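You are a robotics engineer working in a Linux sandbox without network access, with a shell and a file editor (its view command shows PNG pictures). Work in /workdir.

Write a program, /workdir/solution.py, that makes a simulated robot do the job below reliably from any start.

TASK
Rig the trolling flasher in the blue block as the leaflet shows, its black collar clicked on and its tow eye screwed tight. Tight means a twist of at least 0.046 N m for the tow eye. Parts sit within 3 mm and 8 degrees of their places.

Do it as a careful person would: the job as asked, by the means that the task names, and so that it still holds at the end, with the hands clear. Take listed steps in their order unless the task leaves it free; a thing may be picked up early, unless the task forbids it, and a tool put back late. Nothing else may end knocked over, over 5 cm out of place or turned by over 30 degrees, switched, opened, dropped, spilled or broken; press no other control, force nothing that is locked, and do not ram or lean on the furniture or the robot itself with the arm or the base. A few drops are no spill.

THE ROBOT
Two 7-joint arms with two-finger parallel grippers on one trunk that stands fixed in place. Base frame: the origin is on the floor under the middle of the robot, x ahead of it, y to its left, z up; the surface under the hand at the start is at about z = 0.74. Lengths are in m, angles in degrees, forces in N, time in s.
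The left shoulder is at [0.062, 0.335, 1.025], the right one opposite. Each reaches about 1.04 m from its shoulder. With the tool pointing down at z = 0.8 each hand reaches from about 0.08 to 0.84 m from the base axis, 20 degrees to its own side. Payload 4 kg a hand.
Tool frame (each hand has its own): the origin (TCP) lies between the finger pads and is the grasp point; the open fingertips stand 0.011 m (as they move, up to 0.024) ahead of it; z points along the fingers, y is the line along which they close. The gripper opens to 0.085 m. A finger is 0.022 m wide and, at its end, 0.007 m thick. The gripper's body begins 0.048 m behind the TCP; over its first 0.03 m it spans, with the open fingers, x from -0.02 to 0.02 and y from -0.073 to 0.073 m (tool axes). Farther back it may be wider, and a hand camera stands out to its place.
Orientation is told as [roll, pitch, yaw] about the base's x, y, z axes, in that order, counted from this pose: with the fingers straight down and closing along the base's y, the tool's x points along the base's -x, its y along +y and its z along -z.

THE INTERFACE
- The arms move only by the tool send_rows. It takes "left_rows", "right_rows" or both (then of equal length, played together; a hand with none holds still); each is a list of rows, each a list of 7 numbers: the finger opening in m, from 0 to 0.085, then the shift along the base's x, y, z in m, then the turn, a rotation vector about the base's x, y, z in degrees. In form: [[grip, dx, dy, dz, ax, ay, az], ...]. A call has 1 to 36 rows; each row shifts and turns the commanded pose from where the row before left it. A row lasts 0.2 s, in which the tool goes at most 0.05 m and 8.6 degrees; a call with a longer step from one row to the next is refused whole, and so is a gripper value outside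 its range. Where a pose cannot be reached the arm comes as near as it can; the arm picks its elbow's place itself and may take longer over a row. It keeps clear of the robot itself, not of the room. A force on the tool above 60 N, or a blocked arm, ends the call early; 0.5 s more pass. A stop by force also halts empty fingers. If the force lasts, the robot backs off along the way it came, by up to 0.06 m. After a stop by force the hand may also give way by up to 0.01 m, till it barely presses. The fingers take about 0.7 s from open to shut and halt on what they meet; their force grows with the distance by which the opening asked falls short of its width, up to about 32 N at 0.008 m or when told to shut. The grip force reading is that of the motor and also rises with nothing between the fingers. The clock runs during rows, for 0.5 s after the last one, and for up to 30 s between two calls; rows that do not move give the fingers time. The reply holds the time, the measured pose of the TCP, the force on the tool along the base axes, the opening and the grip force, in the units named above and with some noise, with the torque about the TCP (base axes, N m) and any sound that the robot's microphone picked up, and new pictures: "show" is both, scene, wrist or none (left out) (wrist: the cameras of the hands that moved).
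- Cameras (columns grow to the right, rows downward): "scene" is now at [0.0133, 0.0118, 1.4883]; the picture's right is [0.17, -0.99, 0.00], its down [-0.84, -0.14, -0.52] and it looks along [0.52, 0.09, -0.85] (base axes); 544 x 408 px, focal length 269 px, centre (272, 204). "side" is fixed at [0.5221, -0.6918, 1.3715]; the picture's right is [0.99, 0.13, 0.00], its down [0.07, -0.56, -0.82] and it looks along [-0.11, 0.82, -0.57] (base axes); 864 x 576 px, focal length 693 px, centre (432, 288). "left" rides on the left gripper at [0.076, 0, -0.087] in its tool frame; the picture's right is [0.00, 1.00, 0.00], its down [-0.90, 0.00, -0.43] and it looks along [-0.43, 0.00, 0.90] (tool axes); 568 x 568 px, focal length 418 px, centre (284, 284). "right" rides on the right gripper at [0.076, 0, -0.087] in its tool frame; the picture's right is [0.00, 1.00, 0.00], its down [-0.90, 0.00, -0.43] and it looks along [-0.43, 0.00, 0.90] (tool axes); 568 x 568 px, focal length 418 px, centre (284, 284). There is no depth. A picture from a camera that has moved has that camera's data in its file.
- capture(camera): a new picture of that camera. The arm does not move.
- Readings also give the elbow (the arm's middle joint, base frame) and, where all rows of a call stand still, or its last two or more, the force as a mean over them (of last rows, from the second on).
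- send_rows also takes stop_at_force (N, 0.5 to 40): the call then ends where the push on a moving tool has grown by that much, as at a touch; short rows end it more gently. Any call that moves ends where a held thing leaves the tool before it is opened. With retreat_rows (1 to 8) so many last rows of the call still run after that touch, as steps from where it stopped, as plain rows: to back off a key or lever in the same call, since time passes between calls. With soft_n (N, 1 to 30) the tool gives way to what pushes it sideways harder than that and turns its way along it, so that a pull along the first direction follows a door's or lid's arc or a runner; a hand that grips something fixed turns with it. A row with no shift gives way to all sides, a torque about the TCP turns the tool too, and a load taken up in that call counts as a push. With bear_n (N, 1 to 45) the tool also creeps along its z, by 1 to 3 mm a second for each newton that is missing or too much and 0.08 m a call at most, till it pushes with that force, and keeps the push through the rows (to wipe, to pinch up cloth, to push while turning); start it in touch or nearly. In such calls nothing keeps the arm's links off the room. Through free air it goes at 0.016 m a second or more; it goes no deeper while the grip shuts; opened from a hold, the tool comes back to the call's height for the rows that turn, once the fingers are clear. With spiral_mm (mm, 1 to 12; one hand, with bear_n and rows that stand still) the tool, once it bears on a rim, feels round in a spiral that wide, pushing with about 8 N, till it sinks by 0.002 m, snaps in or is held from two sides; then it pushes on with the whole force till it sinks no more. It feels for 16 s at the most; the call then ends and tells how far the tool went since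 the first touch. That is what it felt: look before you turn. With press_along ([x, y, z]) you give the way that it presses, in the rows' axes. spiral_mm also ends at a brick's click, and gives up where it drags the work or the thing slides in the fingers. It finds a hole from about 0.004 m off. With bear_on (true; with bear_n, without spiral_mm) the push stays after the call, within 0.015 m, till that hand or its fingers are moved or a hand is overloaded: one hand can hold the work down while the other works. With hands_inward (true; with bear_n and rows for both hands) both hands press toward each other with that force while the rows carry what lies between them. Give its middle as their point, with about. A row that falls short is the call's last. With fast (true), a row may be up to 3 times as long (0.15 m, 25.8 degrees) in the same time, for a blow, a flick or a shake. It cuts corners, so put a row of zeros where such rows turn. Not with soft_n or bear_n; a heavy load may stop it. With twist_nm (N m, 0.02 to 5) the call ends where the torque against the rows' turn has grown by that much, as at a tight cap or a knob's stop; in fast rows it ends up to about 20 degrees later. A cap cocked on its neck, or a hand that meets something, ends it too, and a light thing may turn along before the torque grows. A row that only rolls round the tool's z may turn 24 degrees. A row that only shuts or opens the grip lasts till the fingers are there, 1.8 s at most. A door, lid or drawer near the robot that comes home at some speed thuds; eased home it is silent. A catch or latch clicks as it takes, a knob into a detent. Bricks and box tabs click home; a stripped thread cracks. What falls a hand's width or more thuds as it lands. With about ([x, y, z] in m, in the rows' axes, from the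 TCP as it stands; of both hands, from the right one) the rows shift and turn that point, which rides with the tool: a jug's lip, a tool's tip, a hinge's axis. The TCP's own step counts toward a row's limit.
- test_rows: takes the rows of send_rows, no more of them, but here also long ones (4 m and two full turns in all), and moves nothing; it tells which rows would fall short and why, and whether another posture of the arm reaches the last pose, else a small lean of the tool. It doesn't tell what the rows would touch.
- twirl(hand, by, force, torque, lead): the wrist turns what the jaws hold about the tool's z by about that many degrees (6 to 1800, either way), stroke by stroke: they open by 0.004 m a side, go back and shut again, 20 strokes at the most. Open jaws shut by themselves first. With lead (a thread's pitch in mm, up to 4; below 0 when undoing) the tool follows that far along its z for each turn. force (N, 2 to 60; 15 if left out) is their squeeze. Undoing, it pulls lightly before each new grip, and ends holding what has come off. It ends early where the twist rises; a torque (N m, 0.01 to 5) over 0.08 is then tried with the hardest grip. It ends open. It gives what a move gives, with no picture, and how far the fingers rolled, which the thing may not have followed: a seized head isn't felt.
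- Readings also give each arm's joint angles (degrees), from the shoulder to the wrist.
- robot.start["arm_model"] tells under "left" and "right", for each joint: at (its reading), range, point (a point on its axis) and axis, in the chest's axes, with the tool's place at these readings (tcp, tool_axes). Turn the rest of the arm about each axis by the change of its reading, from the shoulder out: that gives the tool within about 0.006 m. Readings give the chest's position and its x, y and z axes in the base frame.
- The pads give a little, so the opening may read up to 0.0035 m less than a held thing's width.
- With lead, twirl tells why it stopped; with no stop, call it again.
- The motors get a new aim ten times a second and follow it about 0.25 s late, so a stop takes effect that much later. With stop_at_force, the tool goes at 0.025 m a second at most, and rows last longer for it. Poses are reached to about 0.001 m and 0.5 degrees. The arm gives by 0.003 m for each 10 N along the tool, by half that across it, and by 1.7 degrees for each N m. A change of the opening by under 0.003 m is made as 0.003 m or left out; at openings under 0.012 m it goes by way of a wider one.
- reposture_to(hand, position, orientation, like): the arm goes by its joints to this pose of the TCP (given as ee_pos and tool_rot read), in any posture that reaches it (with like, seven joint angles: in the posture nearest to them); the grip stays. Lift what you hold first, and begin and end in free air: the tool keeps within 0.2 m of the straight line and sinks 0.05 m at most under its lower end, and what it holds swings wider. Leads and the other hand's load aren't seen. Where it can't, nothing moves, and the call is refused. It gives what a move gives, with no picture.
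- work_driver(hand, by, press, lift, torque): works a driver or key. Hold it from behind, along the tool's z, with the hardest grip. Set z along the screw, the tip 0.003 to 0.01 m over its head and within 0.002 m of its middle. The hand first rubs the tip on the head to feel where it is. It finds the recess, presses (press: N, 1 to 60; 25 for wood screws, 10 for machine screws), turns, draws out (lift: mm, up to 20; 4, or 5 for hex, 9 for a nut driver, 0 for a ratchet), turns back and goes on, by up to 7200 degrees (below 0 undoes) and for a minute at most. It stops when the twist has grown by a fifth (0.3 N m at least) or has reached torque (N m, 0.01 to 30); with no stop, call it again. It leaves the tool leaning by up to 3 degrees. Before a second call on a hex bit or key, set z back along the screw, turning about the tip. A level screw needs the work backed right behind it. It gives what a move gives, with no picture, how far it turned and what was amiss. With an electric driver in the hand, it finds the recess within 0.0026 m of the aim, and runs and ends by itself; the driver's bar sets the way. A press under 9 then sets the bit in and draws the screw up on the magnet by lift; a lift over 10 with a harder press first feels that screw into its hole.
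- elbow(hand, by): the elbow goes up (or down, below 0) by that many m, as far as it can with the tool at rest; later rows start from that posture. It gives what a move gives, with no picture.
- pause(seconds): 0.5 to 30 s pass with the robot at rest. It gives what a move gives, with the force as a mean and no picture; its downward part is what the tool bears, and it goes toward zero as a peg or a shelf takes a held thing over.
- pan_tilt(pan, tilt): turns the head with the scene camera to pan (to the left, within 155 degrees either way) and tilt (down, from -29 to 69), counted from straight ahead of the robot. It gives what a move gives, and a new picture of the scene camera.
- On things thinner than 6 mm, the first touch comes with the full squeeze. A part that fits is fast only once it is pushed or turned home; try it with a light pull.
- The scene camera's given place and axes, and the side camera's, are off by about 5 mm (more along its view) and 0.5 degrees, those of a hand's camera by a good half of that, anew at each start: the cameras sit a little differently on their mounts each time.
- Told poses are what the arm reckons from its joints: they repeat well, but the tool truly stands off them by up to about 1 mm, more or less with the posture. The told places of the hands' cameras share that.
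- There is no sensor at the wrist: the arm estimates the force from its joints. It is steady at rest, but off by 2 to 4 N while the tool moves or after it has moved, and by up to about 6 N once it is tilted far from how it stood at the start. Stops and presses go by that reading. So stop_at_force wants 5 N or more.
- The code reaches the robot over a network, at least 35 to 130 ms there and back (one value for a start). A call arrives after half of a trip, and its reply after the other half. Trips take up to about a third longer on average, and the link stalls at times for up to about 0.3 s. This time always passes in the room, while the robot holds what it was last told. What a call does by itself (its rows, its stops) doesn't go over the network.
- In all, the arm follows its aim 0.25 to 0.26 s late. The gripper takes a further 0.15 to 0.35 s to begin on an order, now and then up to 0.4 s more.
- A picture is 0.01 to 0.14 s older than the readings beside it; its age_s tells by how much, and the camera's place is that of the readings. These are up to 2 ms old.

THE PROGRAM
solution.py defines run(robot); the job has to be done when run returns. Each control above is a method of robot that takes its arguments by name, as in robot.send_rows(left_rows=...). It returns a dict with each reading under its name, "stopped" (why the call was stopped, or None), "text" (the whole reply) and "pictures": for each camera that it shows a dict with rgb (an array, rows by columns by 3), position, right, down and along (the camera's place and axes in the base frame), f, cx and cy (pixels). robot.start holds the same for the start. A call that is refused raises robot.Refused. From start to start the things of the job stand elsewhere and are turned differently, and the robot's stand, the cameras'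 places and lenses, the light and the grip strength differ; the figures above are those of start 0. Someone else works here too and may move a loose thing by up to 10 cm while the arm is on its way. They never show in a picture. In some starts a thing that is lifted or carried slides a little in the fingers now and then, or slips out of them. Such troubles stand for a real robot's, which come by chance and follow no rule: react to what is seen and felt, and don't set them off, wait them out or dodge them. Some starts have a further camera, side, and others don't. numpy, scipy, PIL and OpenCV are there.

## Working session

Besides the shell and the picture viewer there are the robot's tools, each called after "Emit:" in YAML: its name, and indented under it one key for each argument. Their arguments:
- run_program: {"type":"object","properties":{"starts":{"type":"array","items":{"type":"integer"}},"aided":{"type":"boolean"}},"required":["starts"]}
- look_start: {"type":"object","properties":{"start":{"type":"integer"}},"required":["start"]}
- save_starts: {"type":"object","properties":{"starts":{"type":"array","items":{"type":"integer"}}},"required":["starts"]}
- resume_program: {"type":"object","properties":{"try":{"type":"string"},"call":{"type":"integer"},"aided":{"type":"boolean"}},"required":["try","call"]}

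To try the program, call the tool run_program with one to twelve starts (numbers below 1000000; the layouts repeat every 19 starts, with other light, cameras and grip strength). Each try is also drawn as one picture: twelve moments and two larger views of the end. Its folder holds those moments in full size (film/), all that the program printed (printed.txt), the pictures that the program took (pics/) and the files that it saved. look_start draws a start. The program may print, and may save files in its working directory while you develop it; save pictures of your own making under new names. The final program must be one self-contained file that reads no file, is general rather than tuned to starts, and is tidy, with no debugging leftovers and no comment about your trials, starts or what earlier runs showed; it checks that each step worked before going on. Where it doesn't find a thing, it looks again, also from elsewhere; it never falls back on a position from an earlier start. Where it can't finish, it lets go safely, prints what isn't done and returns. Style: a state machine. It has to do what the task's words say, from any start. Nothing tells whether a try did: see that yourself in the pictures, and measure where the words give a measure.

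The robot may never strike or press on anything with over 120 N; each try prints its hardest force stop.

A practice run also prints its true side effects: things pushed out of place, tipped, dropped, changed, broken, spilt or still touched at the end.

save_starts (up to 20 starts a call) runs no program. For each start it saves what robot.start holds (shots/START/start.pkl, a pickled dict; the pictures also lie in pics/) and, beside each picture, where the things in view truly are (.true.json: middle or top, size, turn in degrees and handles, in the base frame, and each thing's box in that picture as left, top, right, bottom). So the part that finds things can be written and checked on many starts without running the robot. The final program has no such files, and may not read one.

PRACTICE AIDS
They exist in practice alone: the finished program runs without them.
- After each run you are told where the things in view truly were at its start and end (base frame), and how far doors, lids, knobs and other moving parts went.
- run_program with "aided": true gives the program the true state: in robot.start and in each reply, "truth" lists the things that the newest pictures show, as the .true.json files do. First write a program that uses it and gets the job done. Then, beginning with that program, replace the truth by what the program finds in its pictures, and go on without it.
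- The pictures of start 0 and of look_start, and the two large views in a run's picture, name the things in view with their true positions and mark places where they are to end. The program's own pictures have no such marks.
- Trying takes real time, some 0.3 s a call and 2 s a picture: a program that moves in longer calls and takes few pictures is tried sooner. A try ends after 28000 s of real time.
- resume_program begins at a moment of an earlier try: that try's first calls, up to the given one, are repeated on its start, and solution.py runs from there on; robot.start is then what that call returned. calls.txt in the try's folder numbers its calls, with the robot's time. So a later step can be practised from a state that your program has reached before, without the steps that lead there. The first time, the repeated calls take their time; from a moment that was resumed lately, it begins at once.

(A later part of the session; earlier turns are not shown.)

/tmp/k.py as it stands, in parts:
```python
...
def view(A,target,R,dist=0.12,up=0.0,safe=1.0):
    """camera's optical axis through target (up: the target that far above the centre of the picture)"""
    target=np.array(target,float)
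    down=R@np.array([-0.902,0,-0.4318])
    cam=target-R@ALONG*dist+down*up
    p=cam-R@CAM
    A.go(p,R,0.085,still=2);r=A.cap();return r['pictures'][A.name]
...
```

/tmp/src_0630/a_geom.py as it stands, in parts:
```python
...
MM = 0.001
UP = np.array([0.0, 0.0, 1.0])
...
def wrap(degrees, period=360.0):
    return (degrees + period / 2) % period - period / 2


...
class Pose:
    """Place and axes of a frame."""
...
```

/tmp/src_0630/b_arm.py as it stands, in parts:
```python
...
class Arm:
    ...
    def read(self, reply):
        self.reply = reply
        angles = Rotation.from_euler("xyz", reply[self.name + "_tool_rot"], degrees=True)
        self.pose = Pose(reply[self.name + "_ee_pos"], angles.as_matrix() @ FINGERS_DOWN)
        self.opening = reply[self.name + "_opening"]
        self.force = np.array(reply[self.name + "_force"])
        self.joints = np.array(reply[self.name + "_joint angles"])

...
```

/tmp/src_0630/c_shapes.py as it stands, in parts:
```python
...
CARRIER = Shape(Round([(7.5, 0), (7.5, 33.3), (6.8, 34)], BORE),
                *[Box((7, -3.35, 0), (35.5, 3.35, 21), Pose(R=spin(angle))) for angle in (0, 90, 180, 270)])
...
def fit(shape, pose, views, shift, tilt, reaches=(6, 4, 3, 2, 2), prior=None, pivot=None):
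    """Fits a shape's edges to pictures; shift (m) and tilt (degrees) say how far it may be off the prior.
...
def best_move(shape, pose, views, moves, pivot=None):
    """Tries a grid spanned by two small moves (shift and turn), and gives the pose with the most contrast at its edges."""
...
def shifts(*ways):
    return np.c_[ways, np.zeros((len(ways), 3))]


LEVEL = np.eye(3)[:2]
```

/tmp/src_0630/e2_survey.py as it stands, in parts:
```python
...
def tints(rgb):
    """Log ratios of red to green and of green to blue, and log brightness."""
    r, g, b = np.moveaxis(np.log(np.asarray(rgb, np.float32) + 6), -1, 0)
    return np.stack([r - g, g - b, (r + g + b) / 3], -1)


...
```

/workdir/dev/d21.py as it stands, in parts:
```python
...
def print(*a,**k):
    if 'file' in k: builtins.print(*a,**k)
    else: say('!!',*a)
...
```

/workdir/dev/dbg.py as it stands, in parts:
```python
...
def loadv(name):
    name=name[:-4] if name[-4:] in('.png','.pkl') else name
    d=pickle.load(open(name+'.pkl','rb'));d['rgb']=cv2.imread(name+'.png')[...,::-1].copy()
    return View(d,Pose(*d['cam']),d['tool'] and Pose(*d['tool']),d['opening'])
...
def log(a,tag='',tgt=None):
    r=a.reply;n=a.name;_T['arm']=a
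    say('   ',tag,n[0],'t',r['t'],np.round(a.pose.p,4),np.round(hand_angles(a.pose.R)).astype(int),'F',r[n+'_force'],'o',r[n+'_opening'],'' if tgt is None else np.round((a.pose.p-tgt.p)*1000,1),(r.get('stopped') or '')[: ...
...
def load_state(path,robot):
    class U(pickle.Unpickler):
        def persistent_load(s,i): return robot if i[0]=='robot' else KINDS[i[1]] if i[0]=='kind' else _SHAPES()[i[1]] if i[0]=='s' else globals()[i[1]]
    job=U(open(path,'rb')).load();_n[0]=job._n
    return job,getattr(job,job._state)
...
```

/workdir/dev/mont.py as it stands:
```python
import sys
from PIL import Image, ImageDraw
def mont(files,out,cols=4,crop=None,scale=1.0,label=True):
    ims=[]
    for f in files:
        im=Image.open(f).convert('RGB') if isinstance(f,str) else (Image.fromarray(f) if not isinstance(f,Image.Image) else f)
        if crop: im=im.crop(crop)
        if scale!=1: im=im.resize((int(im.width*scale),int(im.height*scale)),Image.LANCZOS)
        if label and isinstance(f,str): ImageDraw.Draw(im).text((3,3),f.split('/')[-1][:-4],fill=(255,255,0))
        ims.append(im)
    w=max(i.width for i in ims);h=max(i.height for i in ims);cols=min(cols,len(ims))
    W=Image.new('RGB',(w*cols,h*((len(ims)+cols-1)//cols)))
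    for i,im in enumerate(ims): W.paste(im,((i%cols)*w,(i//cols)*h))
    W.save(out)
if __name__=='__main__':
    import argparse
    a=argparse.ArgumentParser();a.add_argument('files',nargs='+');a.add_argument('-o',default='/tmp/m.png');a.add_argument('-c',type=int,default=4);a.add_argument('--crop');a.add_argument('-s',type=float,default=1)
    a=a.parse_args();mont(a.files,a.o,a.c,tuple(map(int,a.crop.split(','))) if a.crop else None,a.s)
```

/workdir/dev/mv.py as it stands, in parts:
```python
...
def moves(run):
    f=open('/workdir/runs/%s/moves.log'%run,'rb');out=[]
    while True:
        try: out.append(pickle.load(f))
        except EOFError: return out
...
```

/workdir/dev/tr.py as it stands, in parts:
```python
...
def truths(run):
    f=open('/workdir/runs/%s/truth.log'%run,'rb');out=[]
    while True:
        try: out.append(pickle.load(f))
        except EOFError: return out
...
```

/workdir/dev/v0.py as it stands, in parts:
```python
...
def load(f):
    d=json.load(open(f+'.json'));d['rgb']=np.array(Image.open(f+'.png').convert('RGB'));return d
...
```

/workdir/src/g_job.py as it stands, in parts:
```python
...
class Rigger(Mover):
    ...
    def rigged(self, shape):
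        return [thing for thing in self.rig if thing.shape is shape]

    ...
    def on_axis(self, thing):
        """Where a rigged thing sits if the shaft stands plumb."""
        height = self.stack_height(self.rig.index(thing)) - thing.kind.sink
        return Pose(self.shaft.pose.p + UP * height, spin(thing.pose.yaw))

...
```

View /tmp/m.png

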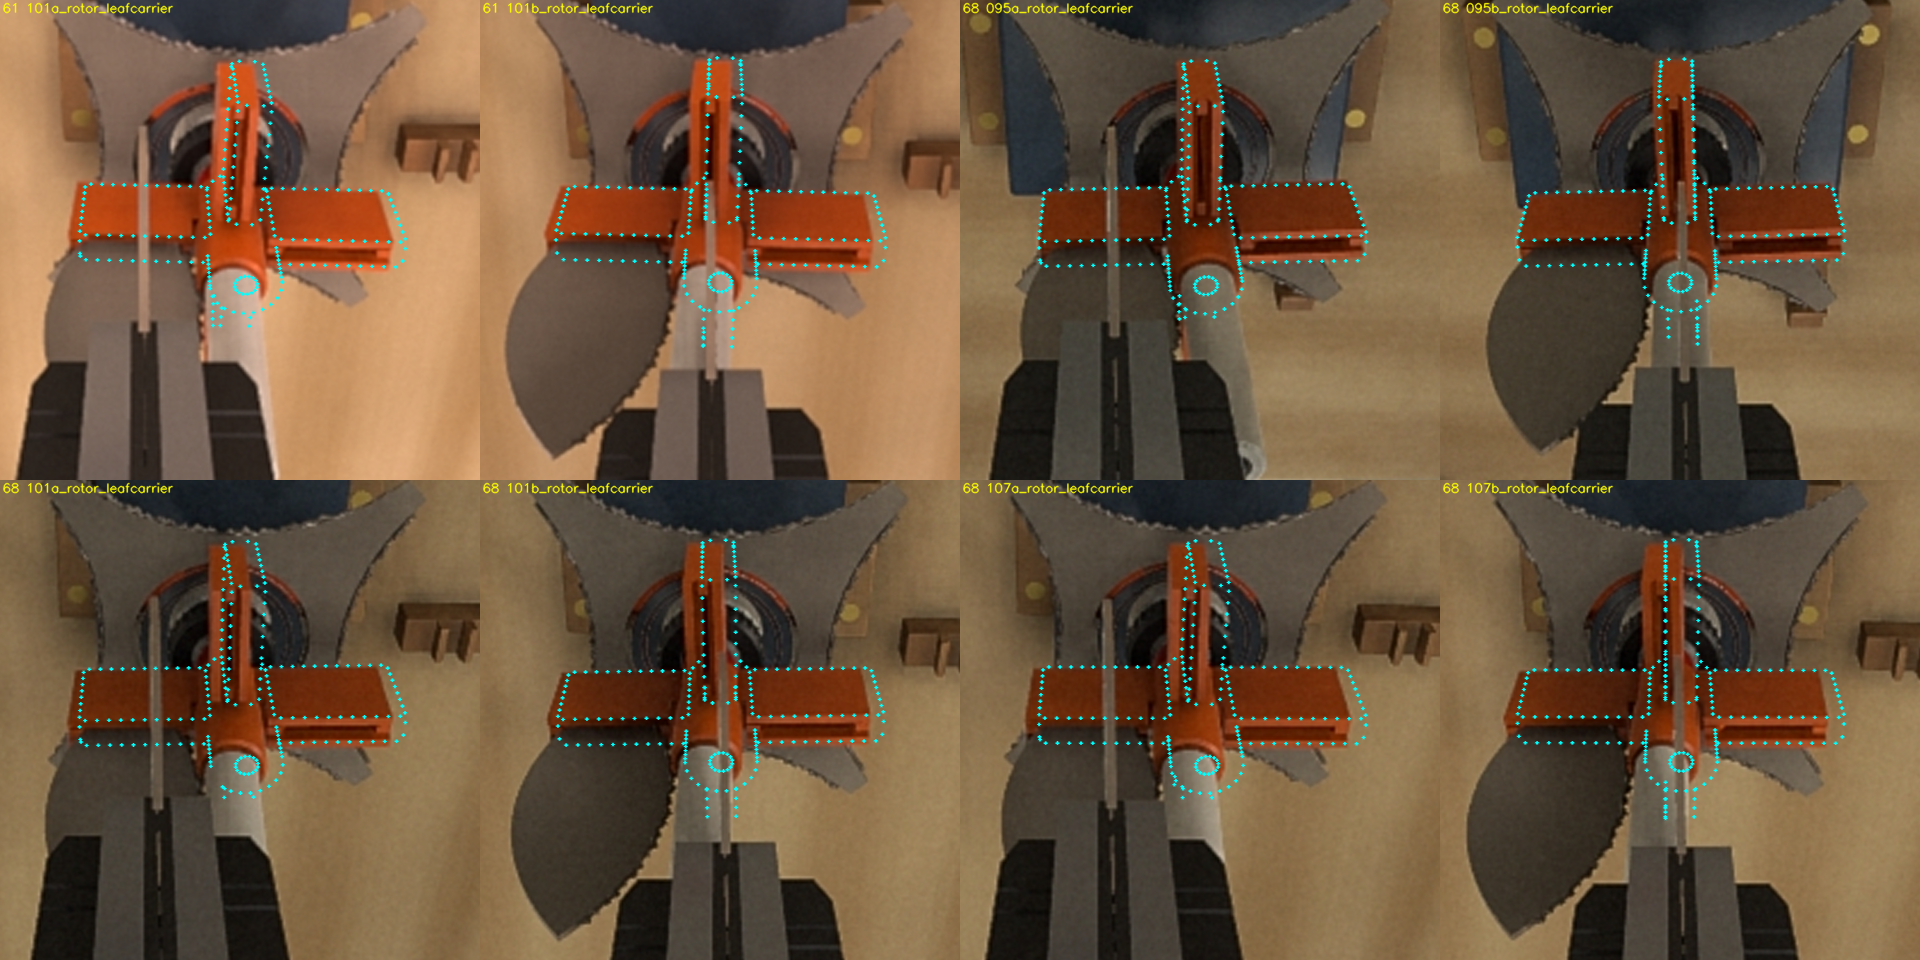

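```bash
cd /workdir; cat dev/tr.py; cat > dev/trotor.py <<'E'
exec(open('/workdir/dev/env.py').read())
import re,time
from tr import truths
class R: pass
def tinted(view):
    v=copy.copy(view);t=tints(cv2.GaussianBlur(view.rgb,(0,0),.7));v.img=np.dstack([t[...,0]]*3)*.2;return v
res=[]
for d in sorted(glob.glob('/workdir/runs/022_start*')):
    TR=truths(d.split('/')[-1]);L=open(d+'/log.txt').read().splitlines()
    for i,l in enumerate(L):
        if l.startswith('== ck'): ck=int(l.split()[2])
        m=re.match(r'#(\d+) rotor',l)
        if not m: continue
        fs=sorted(glob.glob(d+'/v%s?_rotor*.png'%m[1]));job,_=load_state(d+'/ck_%04d.st'%ck,R());views=[loadv(f) for f in fs]
        nxt=[int(x.split()[2]) for x in L[i:] if x.startswith('== ck')][0]
        T=[t for n,_,t in TR if n>ck and any(x['name']=='leaf carrier' for x in t)][0];T=[x for x in T if x['name']=='leaf carrier'][0]
        carrier=job.rigged(CARRIER)[0];pivot,prior=UP*.021,job.on_axis(carrier)
        n,p,Rm,_=pickle.load(open(fs[0][:-4]+'.fit','rb'));out=[(Pose(p,Rm),0)]
        tv=[tinted(v) for v in views]
        t=best_move(CARRIER,prior,tv,np.array([[0,0,0,0,0,.7],[0,0,.001,0,0,0]]),pivot)
        t=best_move(CARRIER,t,tv,shifts(*LEVEL*.005),pivot)
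        a=fit(CARRIER,t,tv,[.002,.002,.0005],[.5,.5,5],pivot=pivot);out.append(a)
        out.append(fit(CARRIER,a[0],views,[.001,.001,.0005],[.5,.5,2],(2,2),pivot=pivot))
        side=views[1].tool.R[:,1];rad=np.cross(UP,side)
        row=[[(P(CARRIER.middle)-T['centre'])@w/MM for w in (side,rad,UP)]+[wrap(P.yaw-T['yaw'],90),s] for P,s in out];res.append(row)
        if abs(np.array(row)[:,[0,3]]).max()>1.5: print(d[-2:],m[1],np.round(row,1).tolist())
res=np.array(res);print(len(res));print(res.mean(0));print(res.std(0));print(res.min(0));print(res.max(0))
E
python3 dev/trotor.py
```

```text
import pickle,sys
def truths(run):
    f=open('/workdir/runs/%s/truth.log'%run,'rb');out=[]
    while True:
        try: out.append(pickle.load(f))
        except EOFError: return out
if __name__=='__main__':
    last={}
    for n,t,tr in truths(sys.argv[1]):
        if len(sys.argv)>3 and not int(sys.argv[3])<=n<=int(sys.argv[4]): continue
        for x in tr:
            if sys.argv[2] in x['name']:
                s=str({k:v for k,v in x.items() if k in('name','centre','top','tilt','yaw')})
                if s not in last: print(n,t,s)
                last[s]=1
57 085 [[-0.2, -0.2, 2.0, 0.4, 0.0], [-0.6, -0.6, 1.2, 1.8, 0.5], [-0.5, -0.5, 1.1, 1.8, 0.5]]
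57 093 [[0.6, -0.5, 2.0, -0.2, 0.0], [0.2, -0.5, 1.0, 2.1, 0.4], [0.3, -0.6, 0.8, 1.7, 0.5]]
58 197 [[-0.0, -0.7, 1.1, -0.9, 0.0], [0.1, -1.1, 1.7, -1.9, 0.4], [0.0, -1.2, 1.3, -1.4, 0.6]]
59 085 [[-1.0, 0.1, 2.4, 1.6, 0.0], [-0.4, -1.1, 2.7, -4.5, 0.4], [-0.4, -1.1, 2.6, -4.4, 0.5]]
59 093 [[-0.1, -0.1, 2.2, -0.9, 0.0], [0.4, 3.1, 2.4, -10.2, 0.4], [0.3, 3.1, 2.4, -10.1, 0.5]]
60 095 [[-0.5, -0.1, 1.0, -1.0, 0.0], [-0.4, -0.3, 0.7, -1.6, 0.4], [-0.5, -0.3, 0.7, -1.2, 0.5]]
61 085 [[0.3, -1.4, 1.4, 2.2, 0.0], [0.2, -2.0, 1.1, 3.9, 0.4], [0.2, -1.9, 1.2, 3.6, 0.5]]
61 089 [[-2.7, 0.7, 1.6, 0.1, 0.0], [0.4, 0.2, 1.1, -2.2, 0.5], [0.3, 0.2, 1.0, -2.1, 0.5]]
61 091 [[-0.3, 0.3, 1.3, 0.1, 0.0], [1.0, -0.3, 0.8, -1.7, 0.4], [1.0, -0.3, 0.6, -1.4, 0.5]]
61 093 [[-0.2, 0.1, 1.8, 1.7, 0.0], [0.7, -0.9, 0.7, 0.8, 0.4], [0.7, -0.7, 0.5, 1.3, 0.6]]
61 101 [[1.5, 1.1, 1.2, -1.0, 0.0], [-1.4, 0.3, 1.4, 1.6, 0.4], [-1.4, 0.4, 1.1, 1.5, 0.5]]
61 103 [[2.6, 0.9, 1.4, -0.9, 0.0], [-1.0, 2.9, 1.4, -7.0, 0.4], [-1.2, 2.9, 1.3, -7.0, 0.5]]
61 105 [[1.4, 0.8, 1.5, -1.3, 0.0], [-1.2, 0.3, 1.3, -1.5, 0.5], [-1.1, 0.1, 0.6, -1.3, 0.6]]
61 109 [[1.8, 1.9, 2.0, -0.4, 0.0], [-1.2, 3.6, 1.4, -6.7, 0.4], [-1.3, 3.5, 1.2, -6.9, 0.5]]
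61 111 [[2.5, 1.6, 1.6, -1.7, 0.0], [-1.2, 3.8, 1.4, -8.2, 0.4], [-1.3, 3.6, 1.3, -7.9, 0.5]]
61 113 [[1.3, 1.8, 1.8, -2.0, 0.0], [-1.1, 3.3, 0.9, 4.2, 0.4], [-1.1, 3.0, 0.5, 4.2, 0.5]]
61 117 [[2.2, 1.6, 1.6, -0.8, 0.0], [-1.0, 3.5, 1.4, -7.5, 0.4], [-1.0, 3.6, 1.3, -7.8, 0.5]]
62 096 [[-0.5, 0.2, 1.3, -0.2, 0.0], [-0.5, -0.1, 1.6, -1.5, 0.4], [-0.4, -0.3, 1.4, -0.9, 0.6]]
63 089 [[0.4, 0.4, 0.9, 0.5, 0.0], [1.6, -0.6, 0.7, -0.4, 0.4], [1.6, -0.5, 1.0, -0.4, 0.5]]
63 093 [[-0.7, -0.1, 0.3, -0.1, 0.0], [-0.1, 2.5, 0.6, -7.6, 0.3], [-0.2, 2.5, 0.6, -7.6, 0.4]]
63 097 [[0.3, -0.0, 0.5, 0.6, 0.0], [1.1, -0.8, 0.6, -1.9, 0.3], [1.1, -1.2, 0.4, -1.2, 0.5]]
65 117 [[-1.4, 1.8, 2.7, 0.0, 0.0], [-0.6, 0.7, 2.2, -2.8, 0.4], [-0.6, 0.6, 1.8, -2.2, 0.5]]
66 109 [[-0.2, 0.8, 2.0, 1.6, 0.0], [0.3, 0.6, 1.5, -1.0, 0.5], [0.2, 0.4, 1.5, -0.5, 0.6]]
66 113 [[-0.8, 0.1, 2.3, -1.1, 0.0], [-0.4, -0.4, 1.6, -1.9, 0.5], [-0.6, -0.4, 1.3, -1.7, 0.6]]
67 098 [[0.7, -0.3, 1.3, -0.9, 0.0], [0.8, 3.1, 1.6, -9.3, 0.3], [0.8, 3.1, 1.6, -9.1, 0.4]]
68 095 [[-0.5, -0.3, 1.6, -0.7, 0.0], [-0.3, -2.7, 2.1, -6.5, 0.4], [-0.4, -2.5, 2.2, -6.5, 0.5]]
68 099 [[2.3, 0.4, 2.0, -0.6, 0.0], [-0.3, -0.5, 2.0, -0.9, 0.5], [-0.4, -0.6, 1.7, -0.9, 0.5]]
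68 101 [[2.2, 0.3, 2.0, -1.2, 0.0], [-0.3, 1.8, 1.7, -7.9, 0.4], [-0.3, 1.8, 1.7, -7.6, 0.5]]
68 103 [[2.1, 0.3, 2.0, -1.5, 0.0], [-0.3, 1.9, 1.5, -6.8, 0.4], [-0.3, 1.9, 1.3, -6.7, 0.5]]
68 107 [[2.7, 1.3, 2.0, -1.4, 0.0], [-0.3, 2.9, 1.6, -7.0, 0.4], [-0.3, 2.8, 1.4, -6.9, 0.5]]
68 109 [[3.0, 1.3, 2.0, -1.7, 0.0], [-0.3, 3.1, 1.5, -7.7, 0.4], [-0.4, 3.0, 1.4, -7.5, 0.5]]
68 111 [[2.7, 1.3, 1.9, -0.8, 0.0], [-0.5, 3.2, 1.6, -7.0, 0.4], [-0.5, 3.0, 1.5, -6.9, 0.5]]
68 115 [[2.4, 1.2, 1.9, -0.3, 0.0], [-0.2, 3.1, 1.6, -7.1, 0.4], [-0.2, 2.8, 1.2, -7.2, 0.5]]
61
[[ 0.4175  0.5475  1.5077 -0.2587  0.    ]
 [-0.0551  0.7491  1.4217 -2.0035  0.4235]
 [-0.0621  0.6329  1.1607 -1.8901  0.5312]]
[[1.1587 0.72   0.5425 0.8762 0.    ]
 [0.6263 1.4512 0.5238 3.3974 0.0501]
 [0.6198 1.4122 0.5513 3.3616 0.0518]]
[[ -2.6536  -1.3587  -0.0743  -1.997    0.    ]
 [ -1.4073  -2.6547   0.5365 -10.2173   0.3104]
 [ -1.3802  -2.4795  -0.1282 -10.064    0.4274]]
[[2.9855 2.1383 2.72   2.1647 0.    ]
 [1.5629 3.7844 2.6605 4.2038 0.5102]
 [1.5748 3.5918 2.6459 4.2107 0.639 ]]
```

```bash
cd /workdir; echo == 60; tail -62 runs/022_start60/log.txt | grep -v kept | cut -c1-230 | head -40; echo == 58; grep -n -E "green|!!" runs/022_start58/log.txt | grep -v kept | head -30 | cut -c1-230
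```

```text
== 60
    twirl r t 1214.4 [ 0.5301 -0.0898  1.0098] [-153    2] F [-1.6, -0.4, 0.4] o 0.0195   fingers rolled: 240.0 | strokes: 2
    twirl r t 1244.0 [ 0.5298 -0.0898  1.0098] [-33  -2] F [-0.1, 0.6, 0.6] o 0.0195   fingers rolled: 240.0 | strokes: 3
    twirl r t 1264.2 [ 0.5308 -0.0892  1.0093] [-92   1] F [-1.3, 1.2, -0.1] o 0.0195   fingers rolled: 240.0 | strokes: 3
    twirl r t 1284.2 [ 0.5317 -0.0895  1.0093] [-153    2] F [-1.0, 1.2, -0.3] o 0.0195   fingers rolled: 240.0 | strokes: 2
    twirl r t 1313.6 [ 0.5315 -0.0892  1.0092] [-33  -1] F [-0.6, 1.7, -0.5] o 0.0195   fingers rolled: 240.0 | strokes: 3
    twirl r t 1334.0 [ 0.5321 -0.0886  1.0106] [-93   1] F [-1.0, 0.9, -1.0] o 0.0208   fingers rolled: 240.0 | strokes: 3
    [STOP 522] the grip shut on nothing [0.0609, 0.3349, 1.4459] [0.2501, -0.1971, 1.3759]
    twirl r t 1364.2 [ 0.529  -0.0879  1.0133] [-84   0] F [-2.1, -0.2, -0.8] o 0.0053  the grip shut on nothing fingers rolled: 201.0 | strokes: 2
!! Step 18: the tow eye has come off the shaft.
== ck 522 recover 17 tow eye t 1364.2
== ck 525 survey 17 tow eye t 1367.9
#149 survey tow eye [ 0.5416 -0.0322  0.7653] lean 0.0 yaw 133.8  share 0.307 
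#151 survey tow eye [ 0.5432 -0.032   0.7639] lean 94.1 yaw -74.1  share 0.308 
== ck 563 next_part 17 tow eye t 1440.9
== ck 563 approach 17 tow eye t 1440.9
#152 located tow eye [ 0.5432 -0.032   0.7639] lean 94.1 yaw -74.1 d [0. 0. 0.] rot [0. 0. 0.] share 0.000 
!! Step 18: the tow eye is not where it was.
== ck 568 recover 17 tow eye t 1466.4
== ck 571 survey 17 tow eye t 1470.8
#153 survey tow eye [ 0.5059 -0.0331  0.7651] lean 0.0 yaw 131.5  share 0.334 
#155 survey tow eye [ 0.5061 -0.0319  0.7635] lean 89.2 yaw -62.9  share 0.337 
== ck 604 next_part 17 tow eye t 1533.7
== ck 604 approach 17 tow eye t 1533.7
#156 located tow eye [ 0.5061 -0.0319  0.7635] lean 89.2 yaw -62.9 d [0. 0. 0.] rot [0. 0. 0.] share 0.000 
!! Step 18: the tow eye is not where it was.
== ck 610 recover 17 tow eye t 1557.4
== ck 613 survey 17 tow eye t 1561.6
#157 survey tow eye [ 0.4826 -0.0704  0.7654] lean 0.0 yaw 86.2  share 0.291 
#159 survey tow eye [ 0.4826 -0.0707  0.7651] lean 0.0 yaw 85.1  share 0.288 
== ck 648 next_part 17 tow eye t 1627.3
== ck 648 approach 17 tow eye t 1627.3
#160 located tow eye [ 0.4826 -0.0707  0.7651] lean 0.0 yaw 85.1 d [0. 0. 0.] rot [0. 0. 0.] share 0.000 
!! Step 18: the tow eye is not where it was.
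== ck 653 recover 17 tow eye t 1646.3
== ck 656 survey 17 tow eye t 1650.0
#161 survey tow eye [ 0.5133 -0.1479  0.7661] lean 0.0 yaw 2.2  share 0.261 
#162 survey tow eye [ 0.5452 -0.1467  0.7644] lean 0.0 yaw 134.8  share 0.277 
== ck 693 next_part 17 tow eye t 1712.9
== ck 693 approach 17 tow eye t 1712.9
#163 located tow eye [ 0.5452 -0.1467  0.7644] lean 0.0 yaw 134.8 d [0. 0. 0.] rot [0. 0. 0.] share 0.000 
== 58
10:#007 survey green bead [ 0.4047 -0.0229  0.7635] lean 0.0 yaw -0.1  share 0.731 
11:#008 survey green bead [0.5506 0.3983 0.7447] lean 0.0 yaw -0.1  share 0.724 
64:== ck 92 approach 2 green bead t 224.4
65:#032 located green bead [ 0.4051 -0.0222  0.7628] lean 0.0 yaw -0.1 d [ 0.4  0.7 -0.7] rot [ 0. -0.  0.] share 0.809 TRUE err [-0.9 -0.2 -0.2] tilt 0 yaw -86.0
66:== ck 99 approach 2 green bead t 249.2
67:== ck 99 take 2 green bead t 249.2
69:!! Step 3: the green bead is not between the fingers.
70:== ck 107 recover 2 green bead t 264.6
71:== ck 110 survey 2 green bead t 268.3
88:#049 survey green bead [ 0.4557 -0.0148  0.7635] lean 0.0 yaw -0.1  share 0.776 
89:== ck 129 next_part 2 green bead t 305.8
90:== ck 129 approach 2 green bead t 305.8
91:#050 located green bead [ 0.4555 -0.0142  0.7629] lean 0.0 yaw -0.1 d [-0.2  0.6 -0.6] rot [-0.  0.  0.] share 0.894 TRUE err [-1.5 -0.2 -0.1] tilt 0 yaw -86.0
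92:== ck 135 approach 2 green bead t 321.5
93:!! Step 3: there is no way to take the green bead.
94:== ck 135 recover 2 green bead t 321.5
95:== ck 138 survey 2 green bead t 326.9
112:== ck 158 next_part 2 green bead t 360.3
113:== ck 158 approach 2 green bead t 360.3
114:#067 located green bead [ 0.4554 -0.0142  0.7633] lean 0.0 yaw -0.1 d [-0.2 -0.1  0.4] rot [-0. -0.  0.] share 0.882 TRUE err [-1.6 -0.2  0.3] tilt 0 yaw -86.0
115:== ck 164 approach 2 green bead t 375.3
116:!! Step 3: there is no way to take the green bead.
117:== ck 164 recover 2 green bead t 375.3
118:== ck 167 survey 2 green bead t 380.8
135:== ck 183 next_part 2 green bead t 409.3
136:== ck 183 approach 2 green bead t 409.3
137:#084 located green bead [0.5503 0.3976 0.7452] lean 0.0 yaw -0.2 d [-0.2 -0.7  0.5] rot [-0.  0. -0.] share 0.747 TRUE err [ 0.3 -2.4  0.2] tilt 0 yaw 19.0
138:== ck 187 approach 2 green bead t 421.3
139:== ck 187 take 2 green bead t 421.3
141:#085 slid green bead [-0.0082  0.      0.02  ] lean 176.9 yaw 90.2 d [0.1 0.  0.1] rot [-0.   3.1  0. ] share 0.836 TRUE err [ 0.  -1.3  0.2] tilt 0 yaw 20.0
```

```bash
cd /workdir; grep -n -A22 "ck .* start_eye" runs/022_start60/log.txt | cut -c1-200; for s in 57 59 62 63 64 65 66 67; do echo == $s; grep -A22 "ck .* start_eye" runs/022_start$s/log.txt | grep -E "rod|lowered|twirl" | awk '/twirl/{n++; if(n==1||n%4==0) print; last=$0; next} {print} END{print last, n}' | cut -c1-150; done
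```

```text
354:== ck 504 start_eye 17 tow eye t 1139.3
355-#144 shaft rod [ 0.53   -0.0898  0.9855] lean 1.8 yaw 90.1 d [ 6.5  0.9 -0.1] rot [-0.2  1.7  0. ] share 0.718 TRUE err [-0.4 -0.3  1. ] tilt 1 yaw 90.0
356-#145 slid tow eye [-0.0003  0.      0.0206] lean 178.1 yaw -90.2 d [-0.   0.   0.2] rot [-0.   0.  -0.1] share 0.662 
357-#146 held tow eye [-0.0002  0.      0.0204] lean 178.3 yaw -90.2 d [0.1 0.  0.1] rot [-0.1 -0.1 -0.1] share 0.654 
358-    lowered to 211.0: 8.9 short r t 1152.9 [ 0.5319 -0.0896  1.0098] [28 -2] F [-1.5, 1.1, -0.2] o 0.0127  stopped in row 13 (right hand): the forc 
359-#147 ontip tow eye [ 0.5311 -0.0898  0.9894] lean 0.5 yaw 118.0  share 0.000 
360-== ck 513 tighten 17 tow eye t 1153.9
361-    twirl r t 1174.0 [ 0.5318 -0.0893  1.0097] [-32  -1] F [-0.2, 0.8, -0.9] o 0.0195   fingers rolled: 240.0 | strokes: 3
362-    twirl r t 1194.2 [ 0.5308 -0.0886  1.0099] [-92   0] F [-0.7, 0.5, 0.3] o 0.0195   fingers rolled: 240.0 | strokes: 3
363-    twirl r t 1214.4 [ 0.5301 -0.0898  1.0098] [-153    2] F [-1.6, -0.4, 0.4] o 0.0195   fingers rolled: 240.0 | strokes: 2
364-    twirl r t 1244.0 [ 0.5298 -0.0898  1.0098] [-33  -2] F [-0.1, 0.6, 0.6] o 0.0195   fingers rolled: 240.0 | strokes: 3
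365-    twirl r t 1264.2 [ 0.5308 -0.0892  1.0093] [-92   1] F [-1.3, 1.2, -0.1] o 0.0195   fingers rolled: 240.0 | strokes: 3
366-    twirl r t 1284.2 [ 0.5317 -0.0895  1.0093] [-153    2] F [-1.0, 1.2, -0.3] o 0.0195   fingers rolled: 240.0 | strokes: 2
367-    twirl r t 1313.6 [ 0.5315 -0.0892  1.0092] [-33  -1] F [-0.6, 1.7, -0.5] o 0.0195   fingers rolled: 240.0 | strokes: 3
368-    twirl r t 1334.0 [ 0.5321 -0.0886  1.0106] [-93   1] F [-1.0, 0.9, -1.0] o 0.0208   fingers rolled: 240.0 | strokes: 3
369-    [STOP 522] the grip shut on nothing [0.0609, 0.3349, 1.4459] [0.2501, -0.1971, 1.3759]
370-    twirl r t 1364.2 [ 0.529  -0.0879  1.0133] [-84   0] F [-2.1, -0.2, -0.8] o 0.0053  the grip shut on nothing fingers rolled: 201.0 | strokes: 2
371-!! Step 18: the tow eye has come off the shaft.
372-== ck 522 recover 17 tow eye t 1364.2
373-== ck 525 survey 17 tow eye t 1367.9
374-#148 kept tow eye [0.4944 0.0488 0.7663] lean 0.0 yaw 89.2  share 0.042 
375-#149 survey tow eye [ 0.5416 -0.0322  0.7653] lean 0.0 yaw 133.8  share 0.307 
376-#150 kept tow eye [ 0.5416 -0.0322  0.7653] lean 0.0 yaw 133.8  share 0.314 
== 57
#160 shaft rod [0.5195 0.0596 0.9859] lean 1.2 yaw 90.1 d [-3.8 -2.3 -0.1] rot [ 0.6 -1.   0. ] share 0.815 TRUE err [-1.5  0.8  1.4] tilt 1 yaw -90.0
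    lowered to 211.0: 7.7 short r t 1385.2 [0.5183 0.0591 1.0093] [41  1] F [-1.3, 1.7, 1.3] o 0.0128  stopped in row 15 (right hand): the forc 
    twirl r t 1406.1 [0.5179 0.0591 1.009 ] [-19   1] F [-0.1, 4.1, 0.6] o 0.0197   fingers rolled: 240.0 | strokes: 3
    twirl r t 1476.3 [0.5158 0.0581 1.0076] [-20   0] F [-1.7, 1.2, -0.3] o 0.0197   fingers rolled: 240.0 | strokes: 3
    twirl r t 1567.8 [0.5142 0.0562 1.0067] [-80  -2] F [-1.7, 2.5, 0.3] o 0.0197   fingers rolled: 240.0 | strokes: 3
    twirl r t 1621.4 [0.5154 0.0553 1.0065] [17  1] F [-2.7, 2.3, 0.8] o 0.0197  the twist at the wrist rose to the torqu fingers rolled: 2.0 | stroke
== 59
#147 shaft rod [ 0.53   -0.0394  0.9866] lean 1.8 yaw 90.0 d [ 6.4  2.2 -0.2] rot [-0.6  1.7 -0. ] share 0.674 TRUE err [-0.4 -0.5  2.2] tilt 1 yaw 90
    lowered to 211.0: 7.8 short r t 1201.2 [ 0.531  -0.0388  1.0096] [32 -2] F [1.8, 1.8, 0.6] o 0.0127  stopped in row 16 (right hand): the forc stop
    twirl r t 1222.2 [ 0.5307 -0.0392  1.0093] [-28  -1] F [1.4, 0.6, 0.1] o 0.0196   stops so far: 1, the hardest at 60 N | fingers rolled: 240.0 | s
    twirl r t 1292.6 [ 0.5284 -0.0379  1.0074] [-27  -2] F [1.9, -0.3, 0.7] o 0.0196   stops so far: 1, the hardest at 60 N | fingers rolled: 240.0 | 
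    twirl r t 1382.7 [ 0.5319 -0.0386  1.0055] [-88   0] F [-0.2, 2.0, 2.3] o 0.0196   stops so far: 1, the hardest at 60 N | fingers rolled: 240.0 | 
    twirl r t 1431.3 [ 0.5321 -0.0394  1.0058] [26 -2] F [2.2, 1.4, 1.6] o 0.0196  the twist at the wrist rose to the torqu stops so far: 1, the harde
== 62
#141 shaft rod [0.4802 0.0605 0.9862] lean 1.7 yaw 90.0 d [ 6.4 -1.2 -0.2] rot [0.3 1.7 0. ] share 0.794 TRUE err [-1.1  1.1  1.7] tilt 1 yaw -90.0
    lowered to 211.0: 7.9 short l t 1227.1 [0.4814 0.0603 1.0095] [-33  -1] F [1.6, -1.2, 1.4] o 0.0122  stopped in row 13 (left hand): the force 
    twirl l t 1248.4 [0.4819 0.0609 1.0091] [-93   0] F [0.3, -2.4, -0.6] o 0.0194   fingers rolled: 240.0 | strokes: 3
    twirl l t 1319.3 [0.4809 0.0615 1.0081] [-93  -1] F [2.0, -0.1, -0.2] o 0.0194   fingers rolled: 240.0 | strokes: 3
    twirl l t 1411.3 [0.4815 0.0633 1.0068] [-154    1] F [2.4, 0.4, -0.8] o 0.0194   fingers rolled: 240.0 | strokes: 3
    twirl l t 1450.8 [0.4809 0.0637 1.0066] [-165    1] F [0.7, -1.7, 2.3] o 0.0194  the twist at the wrist rose to the torqu fingers rolled: 2.0 | st
== 63
#138 shaft rod [ 0.4807 -0.0396  0.9851] lean 1.4 yaw 90.1 d [ 5.1  1.7 -0.1] rot [-0.4  1.4 -0. ] share 0.804 TRUE err [ 0.1 -0.5  0.7] tilt 1 yaw 90
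    lowered to 211.0: 9.3 short r t 1124.1 [ 0.4822 -0.0391  1.0096] [35 -1] F [0.3, 0.6, 1.0] o 0.0127  stopped in row 11 (right hand): the forc 
    twirl r t 1145.5 [ 0.4816 -0.0398  1.0096] [-25  -1] F [-0.8, 0.9, 0.3] o 0.0196   fingers rolled: 240.0 | strokes: 3
    twirl r t 1216.5 [ 0.4817 -0.0387  1.0086] [-25  -1] F [-0.8, -1.3, 0.0] o 0.0196   fingers rolled: 240.0 | strokes: 3
    twirl r t 1308.4 [ 0.4829 -0.0388  1.0076] [-85   1] F [0.0, 1.0, 0.5] o 0.0196   fingers rolled: 240.0 | strokes: 3
    twirl r t 1348.3 [ 0.4825 -0.0371  1.0078] [-93   1] F [0.0, 0.2, 0.9] o 0.0196  the twist at the wrist rose to the torqu fingers rolled: 2.0 | st
== 64
#148 shaft rod [0.4303 0.0095 0.9864] lean 1.5 yaw 89.9 d [ 5.4 -1.3 -0.1] rot [ 0.4  1.4 -0. ] share 0.691 TRUE err [0.5 0.2 1.9] tilt 1 yaw -90.0
    lowered to 211.0: 8.1 short l t 1256.4 [0.431  0.0091 1.0092] [-42  -1] F [-0.3, -1.9, 0.7] o 0.0125  stopped in row 13 (left hand): the force 
    twirl l t 1277.8 [0.4319 0.0097 1.009 ] [-102    0] F [-0.1, -0.9, 0.8] o 0.0197   fingers rolled: 240.0 | strokes: 3
    twirl l t 1348.1 [0.4317 0.0109 1.0091] [-102    0] F [-0.1, -0.7, 0.5] o 0.0197   fingers rolled: 240.0 | strokes: 3
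    twirl l t 1438.5 [0.4309 0.0131 1.0085] [-162    1] F [-0.4, -1.5, 0.3] o 0.0197   fingers rolled: 240.0 | strokes: 3
    twirl l t 1478.2 [0.4306 0.0123 1.0077] [-171    1] F [-1.3, -1.8, 0.3] o 0.0197  the twist at the wrist rose to the torqu fingers rolled: 3.0 | s
== 65
#158 shaft rod [ 0.4197 -0.09    0.9869] lean 1.7 yaw 89.8 d [-6.   2.  -0.1] rot [-0.5 -1.6 -0. ] share 0.795 TRUE err [-0.1 -1.   2.4] tilt 1 yaw 90
    lowered to 211.0: 7.1 short r t 1296.3 [ 0.4184 -0.0894  1.0093] [33  1] F [-1.6, -2.0, -1.2] o 0.0129  stopped in row 13 (right hand): the forc 
    twirl r t 1318.7 [ 0.4179 -0.0889  1.0093] [-27   2] F [-2.1, -1.3, -1.1] o 0.0196   fingers rolled: 240.0 | strokes: 3
    twirl r t 1392.9 [ 0.4187 -0.0884  1.0076] [-26   2] F [-1.8, -1.1, -0.5] o 0.0196   fingers rolled: 240.0 | strokes: 3
    twirl r t 1488.2 [ 0.419  -0.0869  1.0065] [-86   1] F [-2.0, -1.8, -0.8] o 0.0196   fingers rolled: 240.0 | strokes: 3
    twirl r t 1528.9 [ 0.4196 -0.0874  1.0059] [-93   2] F [-2.5, -2.6, 0.5] o 0.0196  the twist at the wrist rose to the torqu fingers rolled: 2.0 | 
== 66
#161 shaft rod [ 0.5741 -0.0395  0.9866] lean 0.6 yaw 90.1 d [ 0.6  2.  -0.1] rot [-0.5  0.2 -0. ] share 0.749 TRUE err [-1.2 -0.5  2.1] tilt 0 yaw 91
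    lowered to 211.0: 5.0 short r t 1373.0 [ 0.5758 -0.0382  1.0071] [30  0] F [1.7, -1.6, 2.4] o 0.013  stopped in row 17 (right hand): the forc 
    twirl r t 1394.0 [ 0.5744 -0.0382  1.0068] [-30   0] F [0.1, -1.1, -0.8] o 0.0202   fingers rolled: 240.0 | strokes: 3
    twirl r t 1464.9 [ 0.5733 -0.0372  1.0059] [-31   0] F [0.4, 0.1, 0.7] o 0.0202   fingers rolled: 240.0 | strokes: 3
    twirl r t 1555.7 [ 0.5718 -0.0371  1.0049] [-92   1] F [0.2, -0.6, 0.2] o 0.0194   fingers rolled: 240.0 | strokes: 3
    twirl r t 1609.9 [ 0.572  -0.0367  1.0058] [ 2 -2] F [0.4, 0.4, -0.3] o 0.0194  the twist at the wrist rose to the torqu fingers rolled: 3.0 | str
== 67
#148 shaft rod [0.5198 0.0602 0.9859] lean 1.5 yaw 90.2 d [-5.5 -1.4 -0.1] rot [ 0.4 -1.5 -0. ] share 0.813 TRUE err [-0.3  0.9  1.5] tilt 1 yaw -90.0
    lowered to 211.0: 8.2 short r t 1076.0 [0.5192 0.0599 1.0095] [41  1] F [-2.4, -0.6, 2.0] o 0.0129  stopped in row 14 (right hand): the forc 
    twirl r t 1096.9 [0.5187 0.0613 1.009 ] [-19   1] F [-3.1, -0.7, -0.7] o 0.0196   fingers rolled: 240.0 | strokes: 3
    twirl r t 1167.3 [0.517  0.0629 1.0077] [-19   1] F [-2.4, -0.6, -1.6] o 0.0196   fingers rolled: 240.0 | strokes: 3
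    twirl r t 1258.1 [0.5142 0.0626 1.0081] [-80  -1] F [-2.4, -0.3, 0.2] o 0.0196   fingers rolled: 240.0 | strokes: 3
    twirl r t 1298.5 [0.5154 0.0613 1.0085] [-84  -1] F [-2.8, -0.2, -0.2] o 0.0203  the twist at the wrist rose to the torqu fingers rolled: 13.0 | s
```

```bash
cd /workdir; ls runs/022_start60/film runs/022_start60/pics | head -30; ls runs/022_start60 | grep -v "^v\|^ck"; python3 - <<'E'
import pickle
f=open('/workdir/runs/022_start60/moves.log','rb')
while True:
    try: n,k,kw,r=pickle.load(f)
    except EOFError: break
    if n in (514,521,522): print(n,k,kw,r['text'][-700:],'\n')
E
python3 dev/show.py 022:60,63,57 ontip tight -c 5 -s 380 -z 2.2
```

```text
runs/022_start60/film:
00_0s.png
01_85s.png
02_126s.png
03_200s.png
04_308s.png
05_427s.png
06_664s.png
07_872s.png
08_1077s.png
09_1334s.png
10_1557s.png
11_1898s.png

runs/022_start60/pics:
000_left.json
000_left.png
000_right.json
000_right.png
000_scene.json
000_scene.png
000_side.json
000_side.png
005_left.json
005_left.png
007_left.json
007_left.png
010_left.json
010_left.png
014_right.json
calls.txt
film
film.png
log.txt
moves.log
pics
printed.txt
solution.py
truth.log
514 twirl {'hand': 'right', 'by': 240, 'force': 25, 'torque': 0.07, 'lead': 0.7} left_mean force: [1.36, 3.36, -1.12]
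left_moment: [-0.4, 0.08, -0.37]
left_opening: 0.0397
left_finger_force: 0.1
left_joint angles: [8.1, -0.1, 7.8, 52.0, 0.4, 95.2, -0.4]
left_elbow: [0.0609, 0.3349, 1.4459]
right_ee_pos: [0.5318, -0.0893, 1.0097]
right_tool_rot: [1.1, -1.4, 147.8]
right_force: [-0.2, 0.8, -0.9]
right_mean force: [-0.19, 0.98, -0.92]
right_moment: [-0.24, 0.1, 0.05]
right_opening: 0.0195
right_finger_force: 0.1
right_joint angles: [32.3, 33.0, 10.7, 67.9, -6.4, 81.2, -54.4]
right_elbow: [0.258, -0.2111, 1.377]
chest position: [-0.0001, 0.0, 1.0247]
chest axes: [[1.0, 0.0, 0.0], [0.0, 1.0, 0.0], [0.0, 0.0, 1.0]]
head pan, tilt: [-16.2, 58.0]
fingers rolled: 240.0
strokes: 3 

521 twirl {'hand': 'right', 'by': 240, 'force': 25, 'torque': 0.07, 'lead': 0.7} _mean force: [2.64, 3.25, 0.82]
left_moment: [-0.43, 0.37, -0.36]
left_opening: 0.0397
left_finger_force: 0.1
left_joint angles: [8.0, -0.1, 7.7, 52.0, 0.4, 95.2, -0.4]
left_elbow: [0.0609, 0.3349, 1.4459]
right_ee_pos: [0.5321, -0.0886, 1.0106]
right_tool_rot: [2.1, 0.6, 87.5]
right_force: [-1.0, 0.9, -1.0]
right_mean force: [-1.07, 0.72, -0.96]
right_moment: [-0.02, -0.03, 0.13]
right_opening: 0.0208
right_finger_force: 0.1
right_joint angles: [36.8, 33.9, 19.2, 67.3, -11.0, 82.7, -111.3]
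right_elbow: [0.2528, -0.1931, 1.3729]
chest position: [-0.0001, 0.0, 1.0247]
chest axes: [[1.0, 0.0, 0.0], [0.0, 1.0, 0.0], [0.0, 0.0, 1.0]]
head pan, tilt: [-16.2, 58.0]
fingers rolled: 240.0
strokes: 3 

522 twirl {'hand': 'right', 'by': 240, 'force': 25, 'torque': 0.07, 'lead': 0.7} ent: [-0.4, 0.34, -0.35]
left_opening: 0.0397
left_finger_force: 0.0
left_joint angles: [8.0, -0.1, 7.7, 52.0, 0.4, 95.2, -0.4]
left_elbow: [0.0609, 0.3349, 1.4459]
right_ee_pos: [0.529, -0.0879, 1.0133]
right_tool_rot: [1.7, 0.4, 95.6]
right_force: [-2.1, -0.2, -0.8]
right_mean force: [-2.32, -0.02, 1.04]
right_moment: [-0.05, -0.17, 0.42]
right_opening: 0.0053
right_finger_force: 35.9
right_joint angles: [36.4, 33.1, 17.3, 67.9, -9.5, 82.2, -104.5]
right_elbow: [0.2501, -0.1971, 1.3759]
chest position: [-0.0001, 0.0, 1.0247]
chest axes: [[1.0, 0.0, 0.0001], [0.0, 1.0, 0.0], [-0.0001, 0.0, 1.0]]
head pan, tilt: [-16.2, 58.0]
fingers rolled: 201.0
strokes: 2
stopped: the grip shut on nothing 
```

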